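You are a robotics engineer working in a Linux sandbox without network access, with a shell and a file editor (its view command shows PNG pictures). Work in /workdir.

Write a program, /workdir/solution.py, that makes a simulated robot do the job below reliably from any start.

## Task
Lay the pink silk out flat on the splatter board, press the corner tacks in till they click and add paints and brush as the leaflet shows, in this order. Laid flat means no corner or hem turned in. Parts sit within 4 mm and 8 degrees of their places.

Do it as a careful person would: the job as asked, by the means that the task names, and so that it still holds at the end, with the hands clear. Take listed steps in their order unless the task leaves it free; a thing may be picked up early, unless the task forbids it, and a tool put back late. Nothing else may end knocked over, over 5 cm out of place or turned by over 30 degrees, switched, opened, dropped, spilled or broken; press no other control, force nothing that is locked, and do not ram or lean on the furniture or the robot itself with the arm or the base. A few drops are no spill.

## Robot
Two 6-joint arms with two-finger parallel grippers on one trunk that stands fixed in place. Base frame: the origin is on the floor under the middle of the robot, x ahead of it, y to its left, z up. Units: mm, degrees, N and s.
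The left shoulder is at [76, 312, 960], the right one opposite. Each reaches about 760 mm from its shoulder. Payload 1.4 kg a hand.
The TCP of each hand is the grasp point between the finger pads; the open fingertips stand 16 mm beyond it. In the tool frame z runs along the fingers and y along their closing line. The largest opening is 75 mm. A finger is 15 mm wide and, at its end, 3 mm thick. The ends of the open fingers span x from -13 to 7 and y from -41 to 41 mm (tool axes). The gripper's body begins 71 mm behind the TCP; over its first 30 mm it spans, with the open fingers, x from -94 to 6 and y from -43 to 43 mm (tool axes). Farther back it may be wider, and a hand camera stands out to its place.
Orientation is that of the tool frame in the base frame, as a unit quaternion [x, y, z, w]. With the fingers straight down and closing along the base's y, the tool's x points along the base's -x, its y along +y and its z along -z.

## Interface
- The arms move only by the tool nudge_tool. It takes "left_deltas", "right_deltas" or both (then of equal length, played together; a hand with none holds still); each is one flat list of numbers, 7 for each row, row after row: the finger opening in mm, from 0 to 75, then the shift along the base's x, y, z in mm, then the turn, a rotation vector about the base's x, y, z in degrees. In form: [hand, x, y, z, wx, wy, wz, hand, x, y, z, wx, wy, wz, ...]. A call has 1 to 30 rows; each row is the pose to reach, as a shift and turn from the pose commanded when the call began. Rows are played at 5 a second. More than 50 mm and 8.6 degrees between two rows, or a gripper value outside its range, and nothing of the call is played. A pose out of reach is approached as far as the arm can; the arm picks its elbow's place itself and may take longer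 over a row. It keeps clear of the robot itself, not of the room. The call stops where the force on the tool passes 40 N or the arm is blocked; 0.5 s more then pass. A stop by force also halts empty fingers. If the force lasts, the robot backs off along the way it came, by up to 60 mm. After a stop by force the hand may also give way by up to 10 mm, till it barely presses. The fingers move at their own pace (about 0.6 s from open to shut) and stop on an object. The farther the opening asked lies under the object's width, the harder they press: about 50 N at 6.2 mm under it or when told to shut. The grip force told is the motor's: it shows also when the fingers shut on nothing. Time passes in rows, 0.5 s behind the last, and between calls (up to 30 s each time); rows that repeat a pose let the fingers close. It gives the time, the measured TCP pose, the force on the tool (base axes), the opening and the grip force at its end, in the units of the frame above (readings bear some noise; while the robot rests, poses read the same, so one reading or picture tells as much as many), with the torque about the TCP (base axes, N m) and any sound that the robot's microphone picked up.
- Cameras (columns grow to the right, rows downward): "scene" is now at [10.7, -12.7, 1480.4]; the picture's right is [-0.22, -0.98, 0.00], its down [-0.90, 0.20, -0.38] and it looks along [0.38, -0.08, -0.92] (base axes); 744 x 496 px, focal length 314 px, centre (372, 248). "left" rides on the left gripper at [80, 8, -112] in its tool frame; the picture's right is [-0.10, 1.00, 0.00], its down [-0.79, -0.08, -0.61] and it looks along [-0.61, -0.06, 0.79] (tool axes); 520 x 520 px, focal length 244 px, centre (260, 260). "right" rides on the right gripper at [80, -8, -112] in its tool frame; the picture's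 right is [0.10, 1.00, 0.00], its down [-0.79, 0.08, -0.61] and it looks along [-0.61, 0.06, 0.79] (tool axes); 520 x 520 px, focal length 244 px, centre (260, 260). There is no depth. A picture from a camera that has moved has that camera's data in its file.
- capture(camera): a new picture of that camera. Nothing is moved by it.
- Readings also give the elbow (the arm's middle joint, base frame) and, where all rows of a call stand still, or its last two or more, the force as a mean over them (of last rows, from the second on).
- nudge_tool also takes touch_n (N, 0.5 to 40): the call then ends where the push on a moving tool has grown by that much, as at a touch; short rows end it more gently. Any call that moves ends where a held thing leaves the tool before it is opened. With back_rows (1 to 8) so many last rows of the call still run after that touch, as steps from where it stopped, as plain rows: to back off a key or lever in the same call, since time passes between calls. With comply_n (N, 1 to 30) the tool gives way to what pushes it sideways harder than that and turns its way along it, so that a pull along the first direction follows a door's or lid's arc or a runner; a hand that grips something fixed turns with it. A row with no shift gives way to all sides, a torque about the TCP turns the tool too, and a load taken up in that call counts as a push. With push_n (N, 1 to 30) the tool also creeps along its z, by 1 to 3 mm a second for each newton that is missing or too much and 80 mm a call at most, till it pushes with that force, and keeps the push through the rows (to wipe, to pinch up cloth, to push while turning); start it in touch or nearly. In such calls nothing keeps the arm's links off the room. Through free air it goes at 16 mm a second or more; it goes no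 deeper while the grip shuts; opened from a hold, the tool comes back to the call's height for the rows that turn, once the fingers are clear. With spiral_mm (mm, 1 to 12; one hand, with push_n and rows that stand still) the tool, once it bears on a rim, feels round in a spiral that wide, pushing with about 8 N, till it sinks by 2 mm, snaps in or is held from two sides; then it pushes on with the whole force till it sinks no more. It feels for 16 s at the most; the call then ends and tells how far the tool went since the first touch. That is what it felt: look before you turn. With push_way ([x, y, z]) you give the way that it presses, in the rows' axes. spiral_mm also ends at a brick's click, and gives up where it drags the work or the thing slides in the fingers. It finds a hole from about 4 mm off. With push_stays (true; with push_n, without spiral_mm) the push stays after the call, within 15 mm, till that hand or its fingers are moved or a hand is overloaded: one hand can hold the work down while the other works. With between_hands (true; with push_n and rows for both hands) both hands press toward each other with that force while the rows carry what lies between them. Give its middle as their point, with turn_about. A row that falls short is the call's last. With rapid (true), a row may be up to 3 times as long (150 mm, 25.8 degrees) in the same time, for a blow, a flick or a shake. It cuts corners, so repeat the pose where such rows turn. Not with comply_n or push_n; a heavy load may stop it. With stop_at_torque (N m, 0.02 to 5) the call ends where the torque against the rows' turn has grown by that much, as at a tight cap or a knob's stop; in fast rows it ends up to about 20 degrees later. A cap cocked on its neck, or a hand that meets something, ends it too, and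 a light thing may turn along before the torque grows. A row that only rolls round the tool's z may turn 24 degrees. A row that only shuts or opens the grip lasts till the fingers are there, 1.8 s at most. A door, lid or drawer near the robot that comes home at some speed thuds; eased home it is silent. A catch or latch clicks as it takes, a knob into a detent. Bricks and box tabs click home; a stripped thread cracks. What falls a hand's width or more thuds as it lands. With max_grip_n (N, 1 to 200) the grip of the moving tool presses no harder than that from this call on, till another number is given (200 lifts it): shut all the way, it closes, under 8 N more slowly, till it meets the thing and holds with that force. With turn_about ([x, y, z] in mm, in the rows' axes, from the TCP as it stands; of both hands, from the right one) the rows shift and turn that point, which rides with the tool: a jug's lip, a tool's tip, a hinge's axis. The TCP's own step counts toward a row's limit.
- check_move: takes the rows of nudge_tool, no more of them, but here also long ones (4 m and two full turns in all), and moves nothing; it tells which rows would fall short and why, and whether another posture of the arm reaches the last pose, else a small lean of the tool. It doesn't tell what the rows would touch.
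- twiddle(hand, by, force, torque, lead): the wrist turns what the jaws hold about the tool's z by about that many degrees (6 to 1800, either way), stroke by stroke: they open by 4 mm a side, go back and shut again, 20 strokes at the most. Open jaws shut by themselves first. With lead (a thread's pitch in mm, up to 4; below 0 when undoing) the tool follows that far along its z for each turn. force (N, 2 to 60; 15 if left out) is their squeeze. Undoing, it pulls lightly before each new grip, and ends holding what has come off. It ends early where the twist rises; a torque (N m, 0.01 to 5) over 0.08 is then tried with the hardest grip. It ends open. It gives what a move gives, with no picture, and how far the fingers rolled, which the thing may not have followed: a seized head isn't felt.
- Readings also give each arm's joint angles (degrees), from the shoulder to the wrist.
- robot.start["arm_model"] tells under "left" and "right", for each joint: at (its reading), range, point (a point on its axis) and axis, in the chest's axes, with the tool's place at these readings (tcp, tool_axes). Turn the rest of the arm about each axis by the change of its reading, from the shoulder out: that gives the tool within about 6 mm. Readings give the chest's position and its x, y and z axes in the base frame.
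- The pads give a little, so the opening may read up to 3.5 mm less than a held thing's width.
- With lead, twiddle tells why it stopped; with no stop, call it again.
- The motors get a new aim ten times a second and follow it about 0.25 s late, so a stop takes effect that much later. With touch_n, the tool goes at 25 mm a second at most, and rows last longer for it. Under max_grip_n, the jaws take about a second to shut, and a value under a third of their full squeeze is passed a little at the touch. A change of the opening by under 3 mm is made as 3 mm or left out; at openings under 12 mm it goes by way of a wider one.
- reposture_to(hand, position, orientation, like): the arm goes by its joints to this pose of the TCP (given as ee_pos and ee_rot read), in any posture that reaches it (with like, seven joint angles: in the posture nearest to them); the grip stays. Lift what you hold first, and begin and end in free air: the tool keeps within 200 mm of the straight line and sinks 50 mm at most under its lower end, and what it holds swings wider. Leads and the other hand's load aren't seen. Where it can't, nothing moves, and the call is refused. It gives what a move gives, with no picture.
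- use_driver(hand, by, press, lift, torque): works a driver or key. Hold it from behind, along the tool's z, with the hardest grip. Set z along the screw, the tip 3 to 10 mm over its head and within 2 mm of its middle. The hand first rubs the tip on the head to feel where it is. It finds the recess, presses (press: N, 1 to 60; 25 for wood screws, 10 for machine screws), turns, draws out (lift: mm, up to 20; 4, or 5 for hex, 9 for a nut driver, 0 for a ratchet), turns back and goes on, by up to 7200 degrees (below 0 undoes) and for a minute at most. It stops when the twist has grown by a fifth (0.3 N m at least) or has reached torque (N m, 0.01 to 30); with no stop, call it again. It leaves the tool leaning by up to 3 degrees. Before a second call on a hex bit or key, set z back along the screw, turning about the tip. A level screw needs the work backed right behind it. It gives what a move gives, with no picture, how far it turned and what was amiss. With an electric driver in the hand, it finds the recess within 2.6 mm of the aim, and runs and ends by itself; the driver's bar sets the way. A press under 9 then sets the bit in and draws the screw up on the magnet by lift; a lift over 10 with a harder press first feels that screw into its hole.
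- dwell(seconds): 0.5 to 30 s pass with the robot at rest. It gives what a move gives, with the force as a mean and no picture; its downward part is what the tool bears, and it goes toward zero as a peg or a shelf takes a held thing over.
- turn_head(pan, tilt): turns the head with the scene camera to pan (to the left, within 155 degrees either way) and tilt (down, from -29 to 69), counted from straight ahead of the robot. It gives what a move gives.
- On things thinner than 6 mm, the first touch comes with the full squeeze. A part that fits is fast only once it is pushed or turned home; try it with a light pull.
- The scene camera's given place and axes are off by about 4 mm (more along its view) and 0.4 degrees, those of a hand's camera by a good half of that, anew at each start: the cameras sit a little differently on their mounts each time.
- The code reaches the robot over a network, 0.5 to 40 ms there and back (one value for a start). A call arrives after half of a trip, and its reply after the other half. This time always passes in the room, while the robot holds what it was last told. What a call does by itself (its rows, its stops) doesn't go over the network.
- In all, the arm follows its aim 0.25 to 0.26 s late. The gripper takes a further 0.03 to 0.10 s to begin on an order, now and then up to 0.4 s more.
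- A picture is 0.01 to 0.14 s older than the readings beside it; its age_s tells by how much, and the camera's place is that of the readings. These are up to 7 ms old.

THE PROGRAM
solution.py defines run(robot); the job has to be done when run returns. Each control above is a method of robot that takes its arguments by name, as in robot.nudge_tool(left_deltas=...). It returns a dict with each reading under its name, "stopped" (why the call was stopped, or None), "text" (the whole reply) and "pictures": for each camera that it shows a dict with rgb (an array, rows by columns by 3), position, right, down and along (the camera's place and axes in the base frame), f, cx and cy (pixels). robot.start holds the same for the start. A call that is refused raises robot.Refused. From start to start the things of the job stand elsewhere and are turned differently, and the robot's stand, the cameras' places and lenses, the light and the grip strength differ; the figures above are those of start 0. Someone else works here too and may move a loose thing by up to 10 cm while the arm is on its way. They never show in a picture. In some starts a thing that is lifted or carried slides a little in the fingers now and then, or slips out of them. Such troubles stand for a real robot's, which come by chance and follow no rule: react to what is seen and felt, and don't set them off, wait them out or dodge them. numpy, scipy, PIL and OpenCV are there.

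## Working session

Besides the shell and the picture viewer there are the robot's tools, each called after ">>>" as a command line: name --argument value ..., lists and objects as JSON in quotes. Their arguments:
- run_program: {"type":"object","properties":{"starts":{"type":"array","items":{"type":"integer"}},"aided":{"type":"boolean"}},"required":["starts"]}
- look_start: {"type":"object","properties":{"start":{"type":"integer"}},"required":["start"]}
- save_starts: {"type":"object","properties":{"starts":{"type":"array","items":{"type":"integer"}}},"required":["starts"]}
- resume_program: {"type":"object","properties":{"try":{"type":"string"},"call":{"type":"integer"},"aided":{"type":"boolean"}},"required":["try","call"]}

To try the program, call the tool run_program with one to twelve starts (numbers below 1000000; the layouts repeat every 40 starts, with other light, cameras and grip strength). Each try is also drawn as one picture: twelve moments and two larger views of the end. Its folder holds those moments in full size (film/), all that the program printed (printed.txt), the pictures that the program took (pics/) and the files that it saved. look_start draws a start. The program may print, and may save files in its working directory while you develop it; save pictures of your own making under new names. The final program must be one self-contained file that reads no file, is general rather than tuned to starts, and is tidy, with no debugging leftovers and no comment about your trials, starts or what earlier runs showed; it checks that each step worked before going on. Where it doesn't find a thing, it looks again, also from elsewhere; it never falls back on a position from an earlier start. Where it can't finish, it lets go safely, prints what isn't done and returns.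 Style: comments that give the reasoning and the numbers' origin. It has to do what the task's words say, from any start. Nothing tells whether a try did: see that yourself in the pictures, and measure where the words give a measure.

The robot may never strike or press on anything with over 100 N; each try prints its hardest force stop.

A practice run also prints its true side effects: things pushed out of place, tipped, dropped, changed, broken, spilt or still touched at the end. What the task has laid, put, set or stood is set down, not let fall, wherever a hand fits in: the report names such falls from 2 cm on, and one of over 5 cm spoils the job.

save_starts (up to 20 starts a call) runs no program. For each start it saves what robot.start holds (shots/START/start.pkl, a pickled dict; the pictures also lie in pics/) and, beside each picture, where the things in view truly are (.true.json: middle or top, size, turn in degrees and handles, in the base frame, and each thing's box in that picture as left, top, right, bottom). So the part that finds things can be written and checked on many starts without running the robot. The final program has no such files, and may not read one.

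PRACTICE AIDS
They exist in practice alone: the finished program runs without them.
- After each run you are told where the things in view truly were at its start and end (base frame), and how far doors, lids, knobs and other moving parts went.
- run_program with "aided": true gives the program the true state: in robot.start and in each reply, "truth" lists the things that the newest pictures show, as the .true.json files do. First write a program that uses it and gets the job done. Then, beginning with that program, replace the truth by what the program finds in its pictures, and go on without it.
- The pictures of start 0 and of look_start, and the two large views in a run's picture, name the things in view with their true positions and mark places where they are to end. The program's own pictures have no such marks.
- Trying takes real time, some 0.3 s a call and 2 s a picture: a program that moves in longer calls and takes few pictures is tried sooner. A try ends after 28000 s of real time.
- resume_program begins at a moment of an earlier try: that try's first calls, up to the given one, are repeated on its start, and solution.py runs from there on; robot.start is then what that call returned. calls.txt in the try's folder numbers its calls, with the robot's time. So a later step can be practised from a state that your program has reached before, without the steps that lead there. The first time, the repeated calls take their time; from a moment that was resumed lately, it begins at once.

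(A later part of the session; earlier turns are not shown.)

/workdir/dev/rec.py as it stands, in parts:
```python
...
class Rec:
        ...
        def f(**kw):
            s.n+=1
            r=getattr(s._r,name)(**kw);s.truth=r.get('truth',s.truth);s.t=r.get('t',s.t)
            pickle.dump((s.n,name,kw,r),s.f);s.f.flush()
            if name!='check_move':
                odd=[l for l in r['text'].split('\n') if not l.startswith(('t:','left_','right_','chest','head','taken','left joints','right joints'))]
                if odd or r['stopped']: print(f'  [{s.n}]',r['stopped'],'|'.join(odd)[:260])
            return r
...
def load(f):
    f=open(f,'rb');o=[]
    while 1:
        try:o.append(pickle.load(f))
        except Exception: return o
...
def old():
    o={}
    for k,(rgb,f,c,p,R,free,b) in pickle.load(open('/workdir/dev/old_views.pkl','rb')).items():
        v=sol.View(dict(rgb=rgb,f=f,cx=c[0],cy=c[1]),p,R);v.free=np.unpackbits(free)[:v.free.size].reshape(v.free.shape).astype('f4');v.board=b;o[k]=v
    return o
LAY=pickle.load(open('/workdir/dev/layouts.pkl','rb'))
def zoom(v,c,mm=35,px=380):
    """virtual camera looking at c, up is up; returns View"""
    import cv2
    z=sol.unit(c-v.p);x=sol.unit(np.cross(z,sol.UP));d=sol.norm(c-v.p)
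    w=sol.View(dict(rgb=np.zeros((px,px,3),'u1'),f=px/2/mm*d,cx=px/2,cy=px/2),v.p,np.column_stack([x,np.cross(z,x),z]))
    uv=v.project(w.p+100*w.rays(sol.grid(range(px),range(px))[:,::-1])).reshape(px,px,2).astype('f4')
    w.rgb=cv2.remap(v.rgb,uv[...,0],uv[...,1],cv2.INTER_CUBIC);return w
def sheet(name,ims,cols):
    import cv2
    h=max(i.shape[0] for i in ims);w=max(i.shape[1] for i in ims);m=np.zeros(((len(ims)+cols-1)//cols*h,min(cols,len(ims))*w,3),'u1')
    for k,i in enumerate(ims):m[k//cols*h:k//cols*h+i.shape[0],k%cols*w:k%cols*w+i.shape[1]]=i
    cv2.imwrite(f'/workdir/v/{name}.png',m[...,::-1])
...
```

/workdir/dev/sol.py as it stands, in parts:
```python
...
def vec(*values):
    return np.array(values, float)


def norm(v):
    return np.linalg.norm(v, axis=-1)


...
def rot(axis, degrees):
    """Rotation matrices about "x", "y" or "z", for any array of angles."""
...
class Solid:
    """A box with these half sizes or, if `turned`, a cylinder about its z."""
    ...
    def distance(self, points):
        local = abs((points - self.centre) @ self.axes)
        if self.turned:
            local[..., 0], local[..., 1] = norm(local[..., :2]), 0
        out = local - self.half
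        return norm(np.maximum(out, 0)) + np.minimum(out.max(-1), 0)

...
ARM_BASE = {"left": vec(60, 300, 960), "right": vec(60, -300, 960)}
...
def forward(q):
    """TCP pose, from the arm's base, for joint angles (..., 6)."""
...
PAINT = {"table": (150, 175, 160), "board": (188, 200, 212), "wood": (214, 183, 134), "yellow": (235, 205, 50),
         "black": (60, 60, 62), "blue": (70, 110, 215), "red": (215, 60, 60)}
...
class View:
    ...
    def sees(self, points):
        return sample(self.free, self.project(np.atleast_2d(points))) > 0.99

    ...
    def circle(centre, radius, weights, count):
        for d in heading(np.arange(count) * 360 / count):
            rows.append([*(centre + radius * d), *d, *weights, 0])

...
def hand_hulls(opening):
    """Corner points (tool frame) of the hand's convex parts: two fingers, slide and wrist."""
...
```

```bash
cd /workdir; cat dev/src/40_arm.py; cat dev/src/00*; cat dev/build.sh dev/o dev/pic.py
```

```text
# ---------------------------------------------------------------- the arms

# The hand cameras' nominal mounts (place and rotation vector in the tool frame).
CAMERA_MOUNT = {"left": (vec(80, 8, -112), vec(-28.46, -31.36, 91.77)),
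                "right": (vec(80, -8, -112), vec(-30.58, -27.73, 81.12))}
FINGERTIP, WIDE_OPEN = 16.0, 75.0

# The motors' readings are off by joint zeros, sag under weight, play in the
# gears and the seat of the arm and of the hand. These are fitted to pictures
# of the board; below are their usual values and how far they stray.
ZERO, SAG, PLAY, SEAT, SEAT_TURN, HAND, HAND_TURN = (
    slice(0, 6), slice(6, 12), slice(12, 18), slice(18, 21), slice(21, 24), slice(24, 27), slice(27, 30))
ERROR_USUAL = np.r_[np.zeros(6), 0, 0.8, 0.7, 0.3, -0.3, 0, -0.14, -0.07, -0.08, -0.04, -0.05, -0.05,
                    np.zeros(3), 0, -0.8, 0, np.zeros(6)]
ERROR_SPREAD = np.r_[0.7, 1, 1.5, 3, 1, 2, 0.01, 0.5, 0.5, 0.3, 0.3, 0.01, [0.04] * 6,
                     17, 8, 10, 0.4, 0.5, 0.01, [0.7] * 3, [0.25] * 3]
# What that model leaves unexplained at any one pose: 0.5 mm and 0.1 degrees, with some to spare.
POSE_NOISE = np.diag([0.7] * 3 + [0.12] * 3) ** 2
# A joint comes to rest this far short of its command (degrees), by friction.
FRICTION = vec(0.22, 0.6, 0.55, 0.35, 0.3, 0.4)
# N m for each degree that a joint's command leads its reading, measured by pressing on the board.
STIFFNESS = vec(1.4, 1.4, 1.4, 0.7, 0.7, 0.7)


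def hand_hulls(opening):
    """Corner points (tool frame) of the hand's convex parts: two fingers, slide and wrist."""
    hulls = []
    for side in (-1, 1):
        y = opening / 2
        hulls.append(np.vstack([grid((-4, 7), (side * y, side * (y + 3.5)), [FINGERTIP]),
                                grid((-42, 7), (side * y, side * (y + 13)), [-30]),
                                grid((-88, 7), (side * y, side * (y + 26)), (-66, -82))]))
    return hulls + [grid((-94, 7), (-50, 50), (-68, -104)), grid((-80, -10), (-36, 36), (-100, -200))]


def find_fingertip(view, near):
    """The pixel of a dark fingertip's very end, which points up in the picture; None on a dark ground."""
    u, v = np.round(near).astype(int)
    patch = cv2.resize(view.rgb[v - 16:v + 24, u - 22:u + 22].mean(2).astype(np.float32), None, fx=4, fy=4)
    dark, light = np.percentile(patch, (4, 60))
    pieces = blobs(patch < (dark + light) / 2, 400)
    if light - dark < 50 or len(pieces) != 1 or pieces[0][0].any():
        return None
    points = pixels_of(pieces[0])
    top = points[:, 1].min()
    end = points[points[:, 1] < top + 20, 0]
    return vec(u - 22.375 + end.mean() / 4, v - 16.5 + top / 4) if np.ptp(end) < 50 else None


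class Link:
    """The robot, with its newest readings."""

    def __init__(self, robot):
        self.robot = robot
        self.reply = robot.start

    def call(self, name, **arguments):
        try:
            self.reply = getattr(self.robot, name)(**arguments)
        except self.robot.Refused as refusal:
            raise Trouble(f"{name} was refused: {refusal}") from refusal
        return self.reply

    def picture(self, camera):
        return self.robot.capture(camera=camera)["pictures"][camera]

    def play(self, paths, **options):
        """Run paths {arm: joint rows} of equal length together. True if nothing cut them short."""
        for first in range(0, len(next(iter(paths.values()))), 30):
            orders = {arm.name + "_deltas": arm.order(path[first:first + 30]) for arm, path in paths.items()}
            reply = self.call("nudge_tool", **orders, **options)
            whole = not reply["stopped"] and "out of reach" not in reply["text"]
            for arm in paths:
                arm.take_note(whole and "push_n" not in options)
            if not whole:
                return False
        return True


class Arm:
    """One arm, steered by where its hand truly is in the board's frame."""

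    def __init__(self, link, name):
        self.link, self.name = link, name
        self.base, self.axes = ARM_BASE[name], np.eye(3)
        self.errors, self.covariance = ERROR_USUAL.copy(), np.diag(ERROR_SPREAD ** 2)
        self.sightings, self.tips = [], []
        self.mount, self.mount_axes = CAMERA_MOUNT[name][0], turn(CAMERA_MOUNT[name][1])
        self.opening = WIDE_OPEN
        self.q = self.read_joints()
        self.command = self.q.copy()
        self.way = np.zeros(6)      # which way each joint was last driven, -1 to 1
        self.slack = np.zeros(6)    # on which side of its play each joint rests
        self.droop = np.zeros(6)    # command minus reading that is not friction
        self.friction = FRICTION.copy()
        self.local = np.zeros(3)    # what the last picture added to the model, good near there
        self.push = np.zeros(3)     # the force that the hand is to put on its work by the end of the next move
        self.pushed = np.zeros(3)
        self.touching = False
        self.held = None            # the part in the fingers, in the tool frame
        self.gain = np.ones(3)

    def read_joints(self):
        """From the pose reading, which is finer than the rounded joint angles."""
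        reply = self.link.reply
        return backward(reply[self.name + "_ee_pos"] - ARM_BASE[self.name],
                        Rotation.from_quat(reply[self.name + "_ee_rot"]).as_matrix())

    @property
    def width(self):
        return self.link.reply[self.name + "_gripper_width"]

    @property
    def force(self):
        return self.axes @ self.link.reply[self.name + "_ft_force"]

    def model(self, q, slack, e):
        p, R = forward(q + e[..., ZERO] + e[..., SAG] * gravity_load(q) + e[..., PLAY] * slack)
        seat = self.axes @ turn(e[..., SEAT_TURN])
        return (self.base + e[..., SEAT] + apply(seat, p + apply(R, e[..., HAND])),
                seat @ R @ turn(e[..., HAND_TURN]))

    def pose(self, q=None):
        """True TCP pose, now or at other joint readings."""
        p, R = self.model(self.q if q is None else q, self.slack, self.errors)
        return p + self.local, R

    def joints(self, p, R):
        """Joint readings at which the TCP truly has these poses."""
        e = self.errors
        unseat = inverse(self.axes @ turn(e[SEAT_TURN]))
        R = unseat @ R @ inverse(turn(e[HAND_TURN]))
        q = backward(apply(unseat, p - self.local - self.base - e[SEAT]) - R @ e[HAND], R) - e[ZERO]
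        q = q - e[SAG] * gravity_load(q - e[SAG] * gravity_load(q)) - e[PLAY] * self.slack
        # A joint that turns back has to cross its play first.
        return q - e[PLAY] * (np.clip(self.slack + (q - self.q) / 0.1, -1, 1) - self.slack)

    # ---- seeing

    def camera(self, q, slack, e):
        p, R = self.model(q, slack, e)
        return p + R @ self.mount, R @ self.mount_axes

    def camera_slopes(self, q, slack):
        """Camera poses at n readings, and their change with each error of the model (n, 6, errors)."""
        nudged = self.errors + np.vstack([0 * self.errors, np.eye(len(self.errors)) * 0.01])
        p, R = self.camera(q[:, None], slack[:, None], nudged)
        turned = rotvec((R[:, 1:] @ inverse(R[:, :1])).reshape(-1, 3, 3)).reshape(len(q), -1, 3)
        return p[:, 0], R[:, 0], inverse(np.concatenate([p[:, 1:] - p[:, :1], turned], -1)) * 100

    def refit(self):
        """Fit the arm's errors to all sightings of the board so far."""
        q, slack, seen_p, seen_R, A, b = (np.array(column) for column in zip(*self.sightings))
        prior = np.diag(ERROR_SPREAD ** -2.0)
        for sweep in range(3):
            p, R, slopes = self.camera_slopes(q, slack)
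            miss = b - apply(A, np.hstack([p - seen_p, rotvec(R @ inverse(seen_R))]))
            # After the first sweep, a sighting that disagrees with the rest loses its say.
            weight = 1 / np.sqrt(1 + (norm(miss) / 5) ** 2 * (sweep > 0))
            J = (A @ slopes * weight[:, None, None]).reshape(-1, len(prior))
            self.covariance = np.linalg.inv(J.T @ J + prior)
            pull = J.T @ (miss * weight[:, None]).ravel() - prior @ (self.errors - ERROR_USUAL)
            self.errors = self.errors + self.covariance @ pull

    def fit_mount(self, picture):
        """Find the camera's seat on the hand from where it sees the open fingertips."""
        view = View(picture, CAMERA_MOUNT[self.name][0], self.mount_axes)
        ends = grid([6.3], (-self.width / 2 - 1.8, self.width / 2 + 1.8), [FINGERTIP])
        found = [find_fingertip(view, uv) for uv in view.project(ends)]
        if all(uv is not None for uv in found):
            across = [np.eye(3) - np.outer(d, d) for d in view.rays(np.array(found))]
            self.tips.append(np.linalg.solve(sum(across), sum(M @ end for M, end in zip(across, ends))))
            self.mount = np.median(self.tips, 0)

    def look(self, edges=BOARD_EDGES, covers=()):
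        """A picture with its true pose. The board, where it shows, corrects the arm's model."""
        picture = self.link.picture(self.name)
        if self.width > 70 and len(self.tips) < 7:
            self.fit_mount(picture)
        (p,), (R,), (slopes,) = self.camera_slopes(self.q[None], self.slack[None])
        view = View(picture, p, R)
        tcp, axes = self.model(self.q, self.slack, self.errors)
        for hull in hand_hulls(self.width):
            view.hide(tcp + hull @ axes.T, 2 if self.tips else 8)
        bare = view.free.copy()
        for hull in covers:
            view.hide(hull, 2)
        # A hand that bears on something is bent by it; such a picture says little about the free arm.
        noise = POSE_NOISE * (9 if self.touching else 1)
        covariance = slopes @ self.covariance @ slopes.T + noise
        if len(self.sightings) < 2:
            aim_at_board(view)
        fit = track_board(view, covariance, edges)
        if fit is None:
            view.p, view.R = p + self.local, R
        else:
            A, b = fit
            soften = np.linalg.inv(np.linalg.cholesky(np.eye(6) + A @ noise @ A.T))
            self.sightings.append((self.q, self.slack, view.p, view.R, soften @ A, soften @ b))
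            self.refit()
            seen = view.p - view.R @ self.mount_axes.T @ self.mount
            self.local = seen - self.model(self.q, self.slack, self.errors)[0]
        view.free = bare
        return view

    # ---- moving

    def order(self, path):
        """Rows for nudge_tool. Each joint is led by its friction and by what it needs for the push.

        A command that simply lay deeper would also push sideways, as the arm is much stiffer along itself.
        """
        p0, R0 = forward(self.command)
        last, rows = self.q, []
        for q, push in zip(path, np.linspace(self.pushed, self.push, len(path) + 1)[1:]):
            self.way = np.clip(self.way + (q - last) / 0.05, -1, 1)
            self.command, last = q + self.droop + self.friction * self.way + levers(q) @ push / STIFFNESS, q
            p, R = forward(self.command)
            rows += [self.opening, *(p - p0), *rotvec(R @ R0.T)]
        self.pushed = self.push
        return [float(value) for value in rows]

    def take_note(self, as_ordered):
        """After a move, learn from how far each joint trails its command."""
        q = self.read_joints()
        moved, self.q = q - self.q, q
        far = abs(moved) > 1
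        self.slack = np.where(far, self.way, np.clip(self.slack + moved / 0.12, -1, 1))
        self.local = self.local * np.exp(-abs(moved).max() / 25)
        if not as_ordered:
            # A call that is cut short leaves the command about where the arm is.
            self.command, self.push, self.pushed = q + self.droop, np.zeros(3), np.zeros(3)
        elif not self.touching:
            trail = self.command - q - self.droop
            driven = (abs(self.way) > 0.9) & (abs(moved) > 0.1)
            surprise = np.where(driven, trail - self.friction * self.way,
                                trail - np.clip(trail, -self.friction, self.friction))
            # Weight explains up to a degree. Beyond that the command itself was not where it was thought to be.
            usual = np.clip(surprise, -1, 1)
            self.command = self.command - (surprise - usual)
            self.droop = self.droop + 0.8 * usual
            self.friction = np.clip(self.friction + 0.1 * usual * self.way * driven, FRICTION / 2, FRICTION * 2)

    def line(self, p, R=None, step=30.0, start=None):
        """Joint rows along a straight line to a pose, `step` mm apart."""
        p0, R0 = start or self.pose()
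        w = np.zeros(3) if R is None else rotvec(R @ R0.T)
        count = int(max(norm(p - p0) / step, norm(w) / min(6.0, step / 2))) + 1
        t = np.arange(1, count + 1)[:, None] / count
        return self.joints(p0 + t * (p - p0), turn(t * w) @ R0)

    def follow(self, path, **options):
        if joint_room(path).min() < min(0.0, joint_room(self.q)) - 1:
            raise Trouble(f"out of the {self.name} arm's reach")
        return self.link.play({self: path}, **options)

    def move(self, p, R=None, step=30.0, **options):
        return self.follow(self.line(p, R, step), **options)

    def settle(self, p, R, within=0.7):
        """Creep up on a pose until the readings say that it is reached."""
        for _ in range(4):
            if norm(self.pose()[0] - p) < within:
                break
            self.move(p, R)

    def grip(self, opening, **options):
        """Work the fingers while the arm keeps its command."""
        self.opening = opening
        self.link.call("nudge_tool", **{self.name + "_deltas": [float(opening)] + [0.0] * 6}, **options)
        self.q = self.read_joints()


#!/bin/bash
cd /workdir/dev; cat src/*.py > sol.py; python3 -c "import sol"
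#!/bin/bash
# dev/o run-prefix : print logs compactly
for f in /workdir/runs/$1*/out.txt; do echo "== $(basename $(dirname $f))"; sed -E 's/array\(//g; s/np.float64\(//g; s/([0-9]\.[0-9][0-9])[0-9]+/\1/g; s/ +/ /g; s/\[ /[/g' $f | cut -c1-${2:-260}; done
#!/usr/bin/env python3
"""pic.py out run cols scale n[:x0,y0,x1,y1] ... : pictures by call number (hand ones turned upright); n may be a-b; 'S:crop' sets the scene crop; 'only=cam'"""
import sys,cv2,numpy as np,glob
sys.path.insert(0,'/workdir/dev');import rec
out,run,cols,sc=sys.argv[1],sys.argv[2],int(sys.argv[3]),float(sys.argv[4])
def load(run):return {r[0]:r[3]['pictures'] for r in rec.load(glob.glob(f'/workdir/runs/{run}')[0]+'/replies.pkl') if r[1]=='capture'}
P=load(run);ims=[];S=(290,140,550,400);only=None
for a in sys.argv[5:]:
    if a.startswith('run='):P=load(a[4:]);continue
    if a.startswith('only='):only=a[5:];continue
    n,*c=a.split(':');c=tuple(map(int,c[0].split(','))) if c else None
    if n=='S':S=c;continue
    ns=[int(n)] if '-' not in n else range(int(n.split('-')[0]),int(n.split('-')[1])+1)
    for n in ns:
        if n not in P:continue
        (cam,p),=P[n].items();im=np.asarray(p['rgb'])[...,::-1];k=sc
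        if only and cam not in only:continue
        if cam=='scene':cc=c or S;k=sc*(1 if c else 520/(S[2]-S[0]))
        else:im=im[::-1,::-1];cc=c
        if cc:im=im[cc[1]:cc[3],cc[0]:cc[2]]
        im=cv2.resize(im,None,fx=k,fy=k,interpolation=cv2.INTER_CUBIC if k>1 else cv2.INTER_AREA)
        cv2.putText(im,f'{n}{cam[0]}',(3,12),0,.45,(0,0,255),1);ims.append(im)
h=max(i.shape[0] for i in ims);w=max(i.shape[1] for i in ims)
m=np.zeros(((len(ims)+cols-1)//cols*h,cols*w,3),np.uint8)
for k,i in enumerate(ims): m[k//cols*h:k//cols*h+i.shape[0],k%cols*w:k%cols*w+i.shape[1]]=i
cv2.imwrite('/workdir/v/'+out+'.png',m)cat: 'dev/src/00*': No such file or directory
```

```bash
cd /workdir; cat dev/exp_lay2.py; cat dev/exp_carry.py; cat solution.py; ls runs; ls runs/014_start3; cat runs/014_start3/*.txt | head -40
```

```text
import sys,os; sys.path.insert(0,'/workdir/dev')
import rec,sol
from sol import *
def run(robot):
    robot=rec.start(robot);log=sol.log;log(os.getcwd(),[k for k in robot.start if not k.startswith(('left','right'))])
    silk=lambda:[t for t in robot.truth if t['name']=='pink silk'][0]
    B=np.array(silk()['centre'])+[37,301,3]
    j=Job(robot);j.find_board()
    for a in (j.left,j.right):
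        j.calibrate(a)
        if a is j.left:a.follow(joint_line(a.q,PARKED[a.name]))
    L,Rt=j.left,j.right
    def show(t,*arms):
        for a in arms:a.look()
        j.link.picture('scene');s=silk();log(t,[(a.pose()[0]+a.pose()[1]@TIP,a.width,a.force) for a in arms],(np.array(s['own_corners'])-B).astype(int).tolist(),s['lies_open'],s['top_z']-760)
    TIP=vec(3,0,16)
    def pinch(a,c,yaw,lean):
        R=tool(yaw,lean);c=c-R@vec(4,0,16)
        a.opening=42
        a.follow(joint_line(a.q,a.joints(c+UP*70,R)))
        a.move(c+UP*15,R);a.settle(c+UP*15,R)
        a.touching=True
        a.move(c-UP*4,R,step=7);log(a.pose()[0]-c,a.force)
        a.grip(0)
        a.move(c+UP*20,R,step=15);a.touching=False;log(a.width)
    c=np.array(silk()['own_corners'][3])-B
    c=c+heading(-85)*32;c[2]=TABLE
    pinch(Rt,c,-70,0)
    Rt.move(vec(-50,-150,50),tool(-70),step=20)
    Rt.move(vec(0,-50,40),tool(-70,5),step=20)
    Rt.move(vec(-40,70,20),tool(-65,5),step=20);Rt.grip(45);Rt.move(vec(-40,70,70))
    Rt.follow(joint_line(Rt.q,PARKED['right']));show('dragged')
    C=np.array(silk()['own_corners'])-B;h=bearing(C[2]-C[3])
    for a,c,yaw in((L,C[3],h),(Rt,C[2],h+180)):
        c=c+heading(yaw)*16+heading(h+90)*29;c[2]=0 if abs(c[:2]).max()<BOARD_HALF+15 else TABLE
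        pinch(a,c,yaw,20 if a is L else 10)
    def both(x,z,lean,half=102,step=20,y=0):
        T={L:(vec(x,y+half,z),rot('y',-lean)@tool(-90,20)),Rt:(vec(x,y-half,z),rot('y',-lean)@tool(90,20))}
        T={a:(p-R@TIP,R) for a,(p,R) in T.items()}
        n=max(len(a.line(*T[a],step=step)) for a in T);t=np.arange(1,n+1)[:,None]/n;P={}
        for a,(p,R) in T.items():
            p0,R0=a.pose();P[a]=a.joints(p0+t*(p-p0),turn(t*rotvec(R@R0.T))@R0)
            if joint_room(P[a]).min()<0:log('reach',a.name,P[a][-1])
        j.link.play(P)
    show('pinched',L,Rt)
    both(-70,80,0,95)
    both(-10,225,40,102);show('hang',L,Rt)
    both(150,225,70);show('far',L,Rt)
    both(145,190,66);both(110,160,60);both(50,110,45);show('mid',L,Rt)
    both(-10,50,25);both(-50,10,10);show('low')
    both(-75,5,5,103);show('low',L,Rt)
    both(-75,5,5,101)
    L.grip(42);Rt.grip(42);show('open')
    both(-75,50,5,101);show('off',L,Rt)
    L.follow(joint_line(L.q,PARKED['left']))
    a=Rt
    def slide(c,d,yaw,opening,press,dyaw=0,lean=10):
        R=tool(yaw,lean);c=vec(*c,0);a.opening=opening;o=R@vec(4,0,16)
        a.move(c-o+UP*30,R);a.move(c-o+UP*10,R);a.settle(c-o+UP*10,R);a.touching=True
        a.move(c-o-UP*press,R,step=7);p0=a.pose()[0];f=a.force
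        R=tool(yaw+dyaw,lean);o=R@vec(4,0,16)
        a.move(c-o-UP*press+vec(*d,0),R,step=4);p1=a.pose()[0];log('slide',c,d,dyaw,p1-p0,p1[2]+o[2],f,a.force)
        a.move(p1+UP*30);a.touching=False;show('slid',a)
    slide((0,0),(0,12),0,75,1)
    slide((0,0),(12,0),0,75,1)
    slide((0,0),(0,-12),0,75,3)
    slide((0,0),(-12,0),0,75,3)
    slide((0,0),(0,0),0,75,2,6)
    slide((0,0),(0,0),0,75,2,-6)
    slide((-95,-95),(-10,-10),30,0,1)
    slide((-95,95),(-10,10),0,0,1)
    slide((95,-95),(10,-10),0,0,1,lean=20)
    slide((95,95),(10,10),30,0,1,lean=33)
    a.follow(joint_line(a.q,PARKED[a.name]))
    show('end')
import sys,os; sys.path.insert(0,'/workdir/dev')
import rec,sol
from sol import *
def run(robot):
    robot=rec.start(robot);log=sol.log;V=int(os.getcwd().split('start')[-1])//40%6
    silk=lambda:[t for t in robot.truth if t['name']=='pink silk'][0]
    B=np.array(silk()['centre'])+[37,301,3]
    j=Job(robot);j.find_board();a=j.right;j.calibrate(a)
    TIP=vec(3,0,16)
    def show(t):
        j.link.picture('scene');s=silk();log(t,a.width,(np.array(s['own_corners'])-B).astype(int).tolist(),s['lies_open'])
    def go(x,y,z,yaw=0,lean=0,step=20):
        R=tool(yaw,lean);a.move(vec(x,y,z)-R@TIP,R,step=step)
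    x=[5,5,5,5,-25,-25][V];a.opening=75 if V<4 else 70
    a.follow(joint_line(a.q,a.joints(vec(x,-300,100),tool())))
    go(x,-300,TABLE+(6 if V<4 else 10));a.grip(0);show('held')
    if V==0:go(15,-300,35);go(30,-150,35);show('mid');go(40,0,35);go(90,0,10)
    if V==1:go(35,-280,35,40);go(20,-120,35,75);show('mid');go(20,-10,35,50);go(100,20,10,0)
    if V==2:go(-20,-300,200);go(-80,0,200);show('mid');go(-60,0,150);go(90,0,10)
    if V==3:go(-20,-300,200,0,50);go(-60,0,200,0,50);show('mid');go(-40,0,150,0,45);go(100,0,10)
    if V==4:go(-25,-300,80,0,-15);go(-10,0,80,0,-15);show('mid');go(60,0,12)
    if V==5:go(-25,-300,150);go(-60,0,150);show('mid');go(-50,0,110);go(60,0,12)
    a.grip(75);a.move(a.pose()[0]+UP*70)
    a.follow(joint_line(a.q,PARKED[a.name]));show('end')
import sys,os,pickle; sys.path.insert(0,'/workdir/dev')
import rec,sol
from sol import *
def run(robot):
    robot=rec.start(robot);log=sol.log
    j=Job(robot);j.find_board();a=j.right;j.calibrate(a);D=[]
    for c,yaw,lean in((vec(100,-60,0),20,35),(vec(-40,-100,0),95,35),(vec(-100,-60,0),0,0)):
        R=tool(yaw,lean);p=c-R@vec(6,0,17);a.opening=0
        a.follow(joint_line(a.q,a.joints(p+UP*60,R)));a.look();a.move(p+UP*8,R);a.settle(p+UP*8,R);a.touching=True
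        a.move(p,R,step=5)
        for F in (3,6,12,20,28):
            a.push=-UP*F;a.follow(np.tile(a.joints(p-UP*(1+.15*F),R),(4,1)))
            D.append((a.q,a.command,j.link.reply['right_ft_force'],j.link.reply['right_wrist_torque']));log(F,a.pose()[0]-p,a.force,a.command-a.q)
        a.push=0*UP;a.follow(np.tile(a.joints(p,R),(8,1)));log('eased',a.pose()[0]-p,a.force)
        a.touching=False;a.move(p+UP*60,R)
    a.follow(joint_line(a.q,PARKED['right']))
    a=j.left;a.follow(joint_line(a.q,backward(vec(380,250,880)-ARM_BASE['left'],tool())));rng=np.random.default_rng(0);C=[]
    while len(C)<160:
        p=vec(rng.uniform(140,300),rng.uniform(0,480),rng.uniform(770,850));R=tool(rng.uniform(-130,130),rng.uniform(-30,40));q=backward(p-ARM_BASE['left'],R)
        if joint_room(q)<0:continue
        P,Q=forward(np.linspace(a.command,q,9));r=robot.check_move(left_deltas=[float(x) for k in range(1,9) for x in [40,*(P[k]-P[0]),*rotvec(Q[k]@Q[0].T)]]);C.append((np.linspace(a.command,q,9),r['text']))
    pickle.dump((D,C),open('d.pkl','wb'))
002_start1
004_start0
005_start13
005_start2
005_start35
006_start22
006_start27
007_start1
008_start1
009_start1
009_start9
010_start1
011_start1
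011_start41
011_start81
012_start136
012_start16
012_start176
012_start216
012_start56
012_start96
013_start3
014_start3
calls.txt
d.pkl
film
film.png
out.txt
pics
printed.txt
replies.pkl
solution.py
views.pkl
1 2.4 s nudge_tool
2 6.1 s nudge_tool
3 7.3 s turn_head
4 7.3 s capture
5 12.7 s nudge_tool
6 12.7 s capture
7 14.3 s nudge_tool
8 14.3 s capture
9 16.6 s nudge_tool
10 16.7 s capture
11 18.7 s nudge_tool
12 18.8 s capture
13 21.3 s nudge_tool
14 21.4 s capture
15 25.4 s nudge_tool
16 25.4 s capture
17 27.3 s nudge_tool
18 27.4 s capture
19 28.3 s nudge_tool
20 29.1 s nudge_tool
21 29.8 s nudge_tool
22 30.6 s nudge_tool
23 31.3 s nudge_tool
24 32.5 s nudge_tool
25 33.8 s nudge_tool
26 35.1 s nudge_tool
27 36.5 s nudge_tool
28 37.8 s nudge_tool
29 39.1 s nudge_tool
30 41.3 s nudge_tool
31 42.2 s nudge_tool
32 45.6 s nudge_tool
33 45.6 s capture
34 46.6 s nudge_tool
35 47.3 s nudge_tool
36 48.2 s nudge_tool
37 49.6 s nudge_tool
38 50.9 s nudge_tool
39 52.3 s nudge_tool
40 53.6 s nudge_tool
```

View /workdir/start0/pics/000_scene.png

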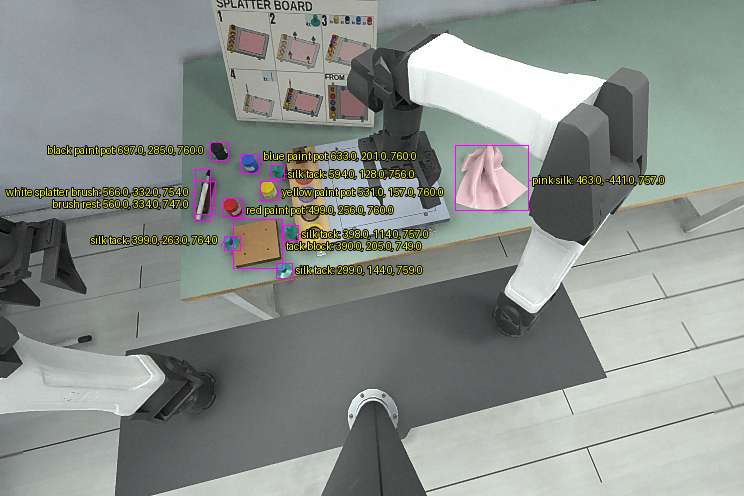

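```bash
cd /workdir; cat > /tmp/a.py <<'E'
import sys;sys.path.insert(0,'/workdir/dev')
import rec,sol,pickle,cv2
from sol import *
B,T=rec.LAY[0]
for t in T: print({k:v for k,v in t.items() if k!='box'})
D,C=pickle.load(open('/workdir/runs/014_start3/d.pkl','rb'))
for c in C[:6]:print(c[1][:400].replace('\n','|'))
E
python3 /tmp/a.py
```

```text
{'name': 'pink silk', 'centre': [463.0, -441.0, 757.0], 'corners': [[352.0, -459.0, 751.0], [502.0, -508.0, 740.0], [536.0, -414.0, 740.0], [397.0, -328.0, 742.0]], 'top_z': 795.0, 'own_corners': [[489.0, -379.0, 740.0], [502.0, -508.0, 740.0], [393.0, -540.0, 740.0], [397.0, -328.0, 742.0]], 'lies_open': 0.43}
{'name': 'splatter board', 'top': [500.0, -140.0, 760.0], 'size': [258.0, 258.0], 'yaw': -90.0}
{'name': 'red paint pot', 'centre': [499.0, 256.0, 760.0], 'size': [36.0, 36.0, 40.0], 'yaw': 24.0, 'tilt': 0, 'foot_top_z': [740.0, 780.0]}
{'name': 'blue paint pot', 'centre': [633.0, 201.0, 760.0], 'size': [36.0, 36.0, 40.0], 'yaw': 178.0, 'tilt': 0, 'foot_top_z': [740.0, 780.0]}
{'name': 'black paint pot', 'centre': [697.0, 285.0, 760.0], 'size': [36.0, 36.0, 40.0], 'yaw': 103.0, 'tilt': 0, 'foot_top_z': [740.0, 780.0]}
{'name': 'yellow paint pot', 'centre': [531.0, 157.0, 760.0], 'size': [36.0, 36.0, 40.0], 'yaw': -98.0, 'tilt': 0, 'foot_top_z': [740.0, 780.0]}
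{'name': 'white splatter brush', 'centre': [566.0, 332.0, 754.0], 'size': [12.0, 12.0, 162.0], 'yaw': -102.0, 'tilt': 90, 'foot_top_z': [747.0, 761.0]}
{'name': 'silk tack', 'centre': [299.0, 144.0, 759.0], 'size': [38.0, 38.0, 39.0], 'yaw': 63.0, 'tilt': 0, 'foot_top_z': [740.0, 779.0]}
{'name': 'silk tack', 'centre': [399.0, 263.0, 764.0], 'size': [38.0, 38.0, 39.0], 'yaw': -133.0, 'tilt': 6, 'foot_top_z': [742.0, 786.0]}
{'name': 'silk tack', 'centre': [398.0, 114.0, 757.0], 'size': [38.0, 38.0, 39.0], 'yaw': 9.0, 'tilt': 40, 'foot_top_z': [728.0, 786.0]}
{'name': 'silk tack', 'centre': [594.0, 128.0, 756.0], 'size': [38.0, 38.0, 39.0], 'yaw': 37.0, 'tilt': 35, 'foot_top_z': [725.0, 787.0]}
{'name': 'tack block', 'centre': [390.0, 205.0, 749.0], 'size': [110.0, 110.0, 18.0], 'yaw': -90.0, 'tilt': 0, 'foot_top_z': [740.0, 758.0]}
{'name': 'brush rest', 'centre': [560.0, 334.0, 747.0], 'size': [32.0, 100.0, 14.0], 'yaw': -102.0, 'tilt': 0, 'foot_top_z': [740.0, 754.0]}
every row is in reach
every row is in reach
every row is in reach
left hand would fall short: row 7, 8 (row 7: the arm would meet the robot's body; short by 10.0 mm and 2.0 degrees; no clear posture reaches the last pose from here)
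left hand would fall short: row 7, 8 (row 7: the arm would meet the robot's body; short by 24.0 mm and 4.0 degrees; no clear posture reaches the last pose from here)
every row is in reach
```

```bash
cd /workdir; cat > /tmp/a.py <<'E'
import sys,re;sys.path.insert(0,'/workdir/dev')
import rec,sol,pickle,cv2
from sol import *
D,C=pickle.load(open('/workdir/runs/014_start3/d.pkl','rb'))
def dense(h):
    from scipy.spatial import ConvexHull
    H=ConvexHull(h);o=[]
    for s in H.simplices:
        for a,b in((0,1),(1,2),(0,2)):o.append(np.linspace(h[s[a]],h[s[b]],12))
    return np.vstack(o)
P=[dense(h) for h in hand_hulls(40)]
rows=[]
for Q,t in C:
    m=re.search(r'\(row (\d)',t);k=int(m.group(1)) if m else 9
    for r in range(1,min(k,8)+1):rows.append((Q[r],r==k))
    if m and 'body' not in t:print(t)
for ex,ey,top,th in((145,440,888,20),(145,440,888,8),(150,450,890,20),(160,450,893,20),(140,440,893,20)):
    S=Solid((0,0,top-th/2),(ex,ey,th/2));o=[]
    for q,b in rows:
        p,R=forward(q);p=p+ARM_BASE['left'];d=[S.distance(p+x@R.T).min() for x in P];o.append((min(d),b,np.argmin(d),*p))
    o=np.array(o);print(ex,ey,top,th);print(' free',np.sort(o[o[:,1]==0,0])[:14]);print(' blocked',np.sort(o[o[:,1]==1,0])[::-1][:14])
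    if ex==145 and th==20:
        print(o[o[:,1]==0][np.argsort(o[o[:,1]==0,0])[:8]]);print(o[o[:,1]==1][np.argsort(-o[o[:,1]==1,0])[:8]])
# overview of all layouts
ims=[]
for k in range(40):
    B,T=rec.LAY[k];im=np.full((200,240,3),255,'u1');f=lambda p:(int(170-p[1]*.28),int(110-p[0]*.28))
    cv2.rectangle(im,f((-155,-155)),f((155,240)),(150,150,150));cv2.rectangle(im,f(vec(145,440,0)-B),f(vec(-145,-440,0)-B),(90,90,90),-1)
    for s in(1,-1):cv2.circle(im,f(vec(60,300*s,0)-B),int(488*.28),(200,200,255))
    for t in T:
        if 'centre' not in t:continue
        c=vec(*t['centre'])-B;n=t['name']
        if 'pot' in n:cv2.circle(im,f(c),5,PAINT[n.split()[0]],-1)
        elif n=='silk tack':cv2.circle(im,f(c),5,(0,160,160),-1 if t['tilt']<20 else 1)
        elif n in('tack block','brush rest','white splatter brush'):
            s=t['size'];h=(s[0]/2,s[1]/2 if 'white' not in n else 81);P=[c+rot('z',t['yaw']+(0 if 'white' in n or 1 else 0))@vec(a*h[0],b*h[1],0) for a,b in((1,1),(1,-1),(-1,-1),(-1,1))]
            cv2.polylines(im,[np.int32([f(p) for p in P])],True,(160,100,0))
    cv2.putText(im,f'{k} {B[0]:.0f},{B[1]:.0f}',(130,12),0,.4,(0,0,0));cv2.rectangle(im,(0,0),(240,200),(0,0,0));ims.append(im)
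rec.sheet('lay',ims,8)
E
python3 /tmp/a.py
```

```text
145 440 888 20
 free [15.1 19.4 19.4 21.  21.  21.1 22.1 22.6 23.9 24.3 24.7 25.2 25.3 25.4]
 blocked [69.6 67.9 65.5 43.3 42.5 41.5 41.5 34.1 28.  27.9 26.6 22.7 21.5 21.2]
[[ 15.1   0.    0.  197.2 388.6 851.3]
 [ 19.4   0.    2.  229.1 390.5 830. ]
 [ 19.4   0.    2.  222.6 248.1 841.1]
 [ 21.    0.    0.  196.6 458.5 843.5]
 [ 21.    0.    2.  213.3 413.1 803.6]
 [ 21.1   0.    2.  219.1 226.8 835.8]
 [ 22.1   0.    2.  259.   74.3 828.9]
 [ 22.6   0.    0.  192.6 182.9 843.3]]
[[ 69.6   1.    0.  234.9 267.6 888.3]
 [ 67.9   1.    2.  283.2  23.2 785.9]
 [ 65.5   1.    2.  259.9 100.6 787.3]
 [ 43.3   1.    2.  266.4 223.2 828.5]
 [ 42.5   1.    2.  226.3 290.1 843.7]
 [ 41.5   1.    2.  259.1 408.9 781.1]
 [ 41.5   1.    2.  246.3 316.9 776.8]
 [ 34.1   1.    2.  247.  206.1 780.9]]
145 440 888 8
 free [15.1 19.4 19.4 21.  21.  21.1 22.1 22.6 23.9 24.3 24.7 25.2 25.3 25.6]
 blocked [69.6 68.  65.5 43.3 42.7 42.5 42.5 34.6 30.2 28.3 28.  22.7 21.7 21.2]
150 450 890 20
 free [ 9.8 11.8 14.  15.6 15.8 15.9 16.9 17.4 18.6 19.1 19.3 20.  20.1 20.4]
 blocked [64.2 62.9 60.5 37.9 37.1 36.5 36.5 29.1 23.4 22.8 21.9 17.7 16.5 16.2]
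160 450 893 20
 free [-0.3  2.6  4.7  5.5  5.6  5.8  6.5  7.3  8.3  9.   9.1  9.9 10.4 10.4]
 blocked [53.8 52.9 50.5 27.6 26.9 26.7 26.6 19.1 14.1 12.7 12.5  7.7  6.6  6.2]
140 440 893 20
 free [17.3 21.8 23.4 23.6 25.4 25.7 26.  26.3 26.3 27.4 27.5 28.  28.2 28.9]
 blocked [72.9 72.  70.5 46.6 46.5 46.3 45.3 39.1 33.7 32.3 29.4 27.7 26.6 26.1]
```

View /workdir/v/lay.png

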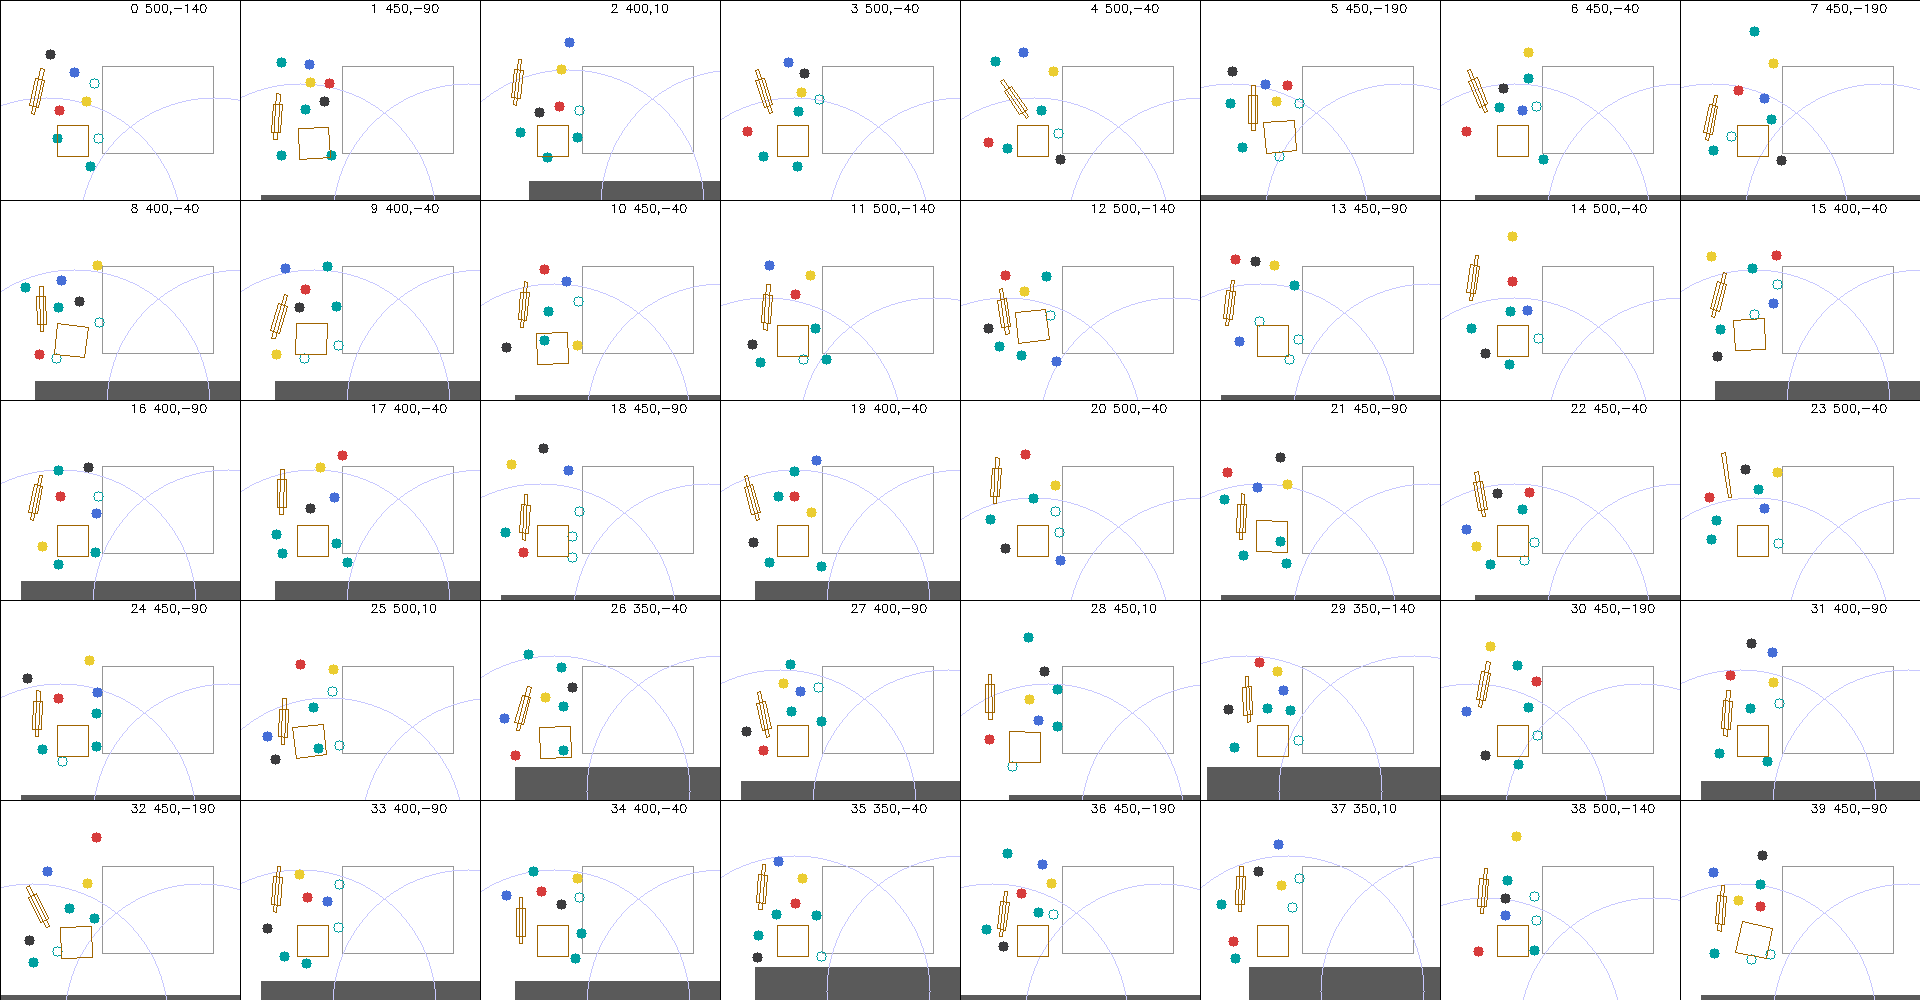

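```bash
cd /workdir; dev/o 012_start176; dev/o 011_start41 200; grep -c capture runs/011_start41/calls.txt; dev/pic.py a 012_start176 4 0.75 6 17-60 run=011_start41 30-100 2>&1 | tail -3; python3 -c "
import cv2;print(cv2.imread('v/a.png').shape)"
```

```text
== 012_start176
[20 33s] held 2.6 [[18, -232, -19], [33, -367, 5], [-78, -406, -20], [-81, -205, -18]] 0.38
[23 38s] mid 2.6 [[27, 58, 54], [82, -51, 62], [-26, -93, 0], [-29, 44, 11]] 0.26
[28 46s] end 74.6 [[100, 58, 0], [135, -79, 26], [-26, -100, 0], [-17, 78, 2]] 0.36
== 011_start41
[0 0s] /workdir/runs/011_start41 ['stopped', 'text', 't', 'chest position', 'chest axes', 'head pan, tilt', 'truth', 'pictures', 'arm_model']
[36 52s] [-0.4 -0. 2.1] [-0.7 -0.1 7.1]
[38 54s] 1.8
[45 65s] dragged [] [[45, -115, 0], [76, -143, 27], [-150, -103, 0], [-33, 107, 0]] 0.58 43.0
[52 76s] [1.6 -0.6 3. ] [-0.3 -0.4 3.3]
[54 78s] 0.0
[58 85s] [0.1 -0.5 2.3] [-1. -0.2 8.4]
[60 88s] 1.8
[63 88s] pinched [([-17.9, 81.4, 16.5]), 0.0, [-0.4, 0.1, -1.3])), ([-113.6, -100.7, 19.7]), 1.8, [-0.3, 0.4, -2.2]))] [[42, -116, 0], [49, -192, -20], [-121, -113, 18], [-37, 105, 1]] 0.63 38.0
[68 92s] hang [([-11. , 102.3, 227.2]), 0.0, [0.9, 0.1, -0.1])), ([-12.2, -102. , 225.8]), 1.8, [1.9, 1.5, -0.3]))] [[43, -115, 0], [41, -130, 46], [-10, -115, 223], [-44, -120, 28]] 0.19 239.0
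[72 94s] far [([144.8, 101.1, 222.9]), 0.0, [-2. , 0.2, 1. ])), ([149.7, -100.8, 221.5]), 1.8, [-1.3, -0.4, 0.3]))] [[47, -98, 0], [211, -104, 43], [155, -114, 221], [115, -83, 15]] 0.15 229.0
[78 97s] mid [([48.7, 102.2, 110.4]), 0.0, [2.3, -1.2, -0.4])), ([49.1, -101.1, 108.8]), 1.8, [1.7, -0.3, -0.7]))] [[48, -98, 0], [179, -77, 6], [53, -115, 105], [109, -68, 1]] 0.23 120.0
[81 100s] low [] [[47, -98, 0], [90, -118, 46], [-51, -116, 7], [95, -63, 0]] 0.38 46.0
[85 101s] low [([-76.5, 106.7, 3.5]), 0.0, [1.9, -2.2, -0.8])), ([-75.4, -102.4, 4.5]), 1.8, [0.5, -0.8, 0.5]))] [[41, -103, 0], [50, -135, 35], [-76, -116, 0], [83, -62, 0]] 0.38 46.0
[89 104s] open [] [[41, -103, 0], [49, -137, 35], [-106, -113, 0], [80, -61, 0]] 0.4 46.0
[93 105s] off [([-72.8, 100.8, 49.8]), 41.9, [-1.1, 1. , -0.3])), ([-76.3, -99.7, 51.7]), 41.9, [0.4, 0. , -0.8]))] [[41, -103, 0], [49, -137, 35], [-119, -91, 0], [80, -61, 0]] 0.41 46.0
[99 118s] slide [0. 0. 0.] (0, 12) 0 [1.5 10.2 -0.1] 1.57 [-0.4 0.6 6.1] [-2.4 -0.9 0.8]
[102 118s] slid [([-0.2, 7.7, 26.8]), 74.9, [0.2, -1.1, -1.3]))] [[41, -103, 0], [48, -137, 35], [-117, -85, 0], [79, -61, 0]] 0.42 47.0
[110 125s] slide [0. 0. 0.] (12, 0) 0 [11.5 -0.6 0.2] 1.99 [-1.1 0.5 3.1] [-4.1 -1.1 -0.6]
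[113 126s] slid [([9.8, -1.2, 30.5]), 74.9, [0.3, -0.1, -1.6]))] [[41, -103, 0], [48, -137, 35], [-117, -83, 0], [80, -61, 0]] 0.43 47.0
[119 131s] slide [0. 0. 0.] (0, -12) 0 [2. -5.8 0.3] 1.86 [-0.6 1. 6.4] [1.5 1.7 4.2]
[122 132s] slid [([3.2, -5.5, 25. ]), 74.9, [0.6, 0.9, -0.8]))] [[41, -103, 0], [49, -138, 34], [-116, -83, 0], [79, -61, 0]] 0.42 47.0
[130 138s] slide [0. 0. 0.] (-12, 0) 0 [-7.3 1.1 0.2] 1.87 [-0.3 0.1 4.4] [2.5 0.4 0.9]
[133 139s] slid [([-2.5, 3. , 32.1]), 74.9, [0.1, 0. , -1.8]))] [[41, -103, 0], [48, -137, 35], [-118, -83, 0], [77, -60, 0]] 0.42 47.0
[141 146s] slide [0. 0. 0.] (0, 0) 6 [-0.2 -1.6 -0.3] 1.63 [-1.5 -0.2 5. ] [-1.5 -1.2 1.8]
[144 147s] slid [([-1.2, -2. , 29.8]), 74.9, [-0. , 0.1, -0.5]))] [[41, -103, 0], [48, -137, 34], [-118, -84, 0], [77, -60, 0]] 0.42 47.0
[152 153s] slide [0. 0. 0.] (0, 0) -6 [0.9 -2.2 -0.5] 1.82 [2.1 0.9 4.1] [-1.4 -1.5 1.6]
[155 154s] slid [([3.5, -0.8, 30.8]), 74.9, [2. , 0.2, -1.4]))] [[41, -103, 0], [48, -137, 35], [-118, -82, 0], [77, -60, 0]] 0.43 47.0
[163 162s] slide [-95. -95. 0.] (-10, -10) 0 [-6.6 -8.6 0.1] 1.66 [-0.7 0.3 6.1] [0.8 0.2 0.7]
[166 163s] slid [([-98.1, -102.7, 31.4]), 0.0, [1. , 0.4, -1.4]))] [[41, -103, 0], [46, -148, 35], [-125, -90, 0], [72, -60, 0]] 0.45 43.0
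[173 170s] slide [-95. 95. 0.] (-10, 10) 0 [-6.8 6.5 0.1] 0.66 [-0.4 -0.1 4.1] [-0.2 -0. 0.2]
[176 171s] slid [([-100.8, 99.5, 26.4]), 0.0, [0. , -0.3, -0.6]))] [[41, -103, 0], [46, -148, 35], [-125, -90, 0], [72, -60, 0]] 0.45 43.0
[184 179s] slide [95. -95. 0.] (10, -10) 0 [9.4 -7.7 -1.1] 2.1 [-0. 0.2 0.5] [-3.4 -0.4 0.6]
[187 180s] slid [([108.3, -100.8, 29.2]), 0.0, [-0.7, -0.7, -0.9]))] [[42, -104, 0], [47, -153, 35], [-124, -89, 0], [72, -60, 0]] 0.46 42.0
[195 188s] slide [95. 95. 0.] (10, 10) 0 [10.3 8.9 -1. ] 1.54 [-1. -0.2 1.1] [-2. -1.8 0.1]
[198 189s] slid [([105.1, 103.7, 27.6]), 0.0, [-0.6, 0.1, -0.9]))] [[42, -104, 0], [47, -153, 35], [-124, -89, 0], [72, -60, 0]] 0.46 42.0
[200 194s] end [] [[42, -104, 0], [47, -153, 35], [-124, -89, 0], [72, -60, 0]] 0.46 42.0
55
(2730, 1560, 3)
```

```bash
cd /workdir; dev/pic.py a 012_start176 5 0.7 4 17-60 run=011_start1 40-93 only=scene 200 2>&1 | tail -3; dev/o 011_start1 200 | head -16; python3 -c "
import cv2;print(cv2.imread('v/a.png').shape)"
cat > /tmp/a.py <<'E'
import sys,re;sys.path.insert(0,'/workdir/dev')
import rec,sol,pickle,cv2
from sol import *
V=rec.old();ims=[]
for L in (22,27):
    B,T=rec.LAY[L];c=vec(*[t for t in T if 'splatter brush' in t['name']][0]['centre'])-B
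    vs=sorted([(norm(v.p-c),k) for k,v in V.items() if k[0]==L and v.sees(c)[0]])
    for d,k in vs[:4]:ims.append(rec.zoom(V[k],c,95,360).rgb)
rec.sheet('b',ims,4)
E
python3 /tmp/a.py
```

```text
== 011_start1
[0 0s] /workdir/runs/011_start1 ['stopped', 'text', 't', 'chest position', 'chest axes', 'head pan, tilt', 'truth', 'pictures', 'arm_model']
[36 52s] [-1.3 -0.2 1.9] [-1.6 -0.1 6.6]
[38 55s] 1.7
[45 66s] dragged [] [[17, -126, 1], [71, -184, -20], [-156, -95, 0], [-43, 108, 9]] 0.61 40.0
[52 77s] [-0.5 0.6 2.2] [0.2 1.8 5.7]
[54 83s] 2.7
[61 92s] [0.4 0.2 1.6] [-0.9 -1.3 9. ]
[63 95s] 1.7
[66 95s] pinched [([-27.4, 80.4, 20.7]), 2.7, [1. , 1.2, -0.8])), ([-122.3, -92.1, 18.8]), 1.7, [-0.6, -0.3, 0. ]))] [[19, -115, 0], [44, -179, -20], [-140, -99, 19], [-20, 95, 28]] 0.56 37.0
[71 99s] hang [([-10.6, 101.7, 225.6]), 2.5, [1.6, -1.2, 1.5])), ([-10.8, -101.8, 226. ]), 1.7, [0.5, 0.7, 0.7]))] [[-43, 71, 40], [-3, -118, 37], [-15, -117, 215], [-13, 118, 225]] 0.15 239.0
[75 101s] far [([148.4, 103.7, 222.3]), 2.5, [-1.6, 1. , 1.4])), ([146.8, -101.7, 222.5]), 1.7, [-2.8, -0.5, 0.1]))] [[135, 88, 38], [169, -116, 38], [146, -115, 212], [149, 120, 222]] 0.19 231.0
[81 105s] mid [([48.8, 103.1, 109.2]), 2.5, [1. , -0. , -0.6])), ([51.1, -101.8, 108.7]), 1.7, [0.7, 0.1, -1.1]))] [[135, 106, 7], [135, -109, 0], [47, -116, 97], [48, 119, 107]] 0.49 120.0
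[84 107s] low [] [[118, 122, 0], [121, -101, 0], [-60, -116, 5], [-51, 119, 10]] 0.74 28.0
[88 108s] low [([-74.2, 102.2, 5.6]), 2.7, [1.7, -0.4, -0.8])), ([-75.9, -102.9, 4.9]), 1.7, [1.7, 0.4, -1.3]))] [[93, 122, 0], [112, -107, 0], [-81, -107, 3], [-77, 119, 8]] 0.76 28.0
[92 111s] open [] [[89, 123, 0], [121, -117, 0], [-105, -116, 1], [-69, 116, 11]] 0.8 27.0
(1820, 1820, 3)
```

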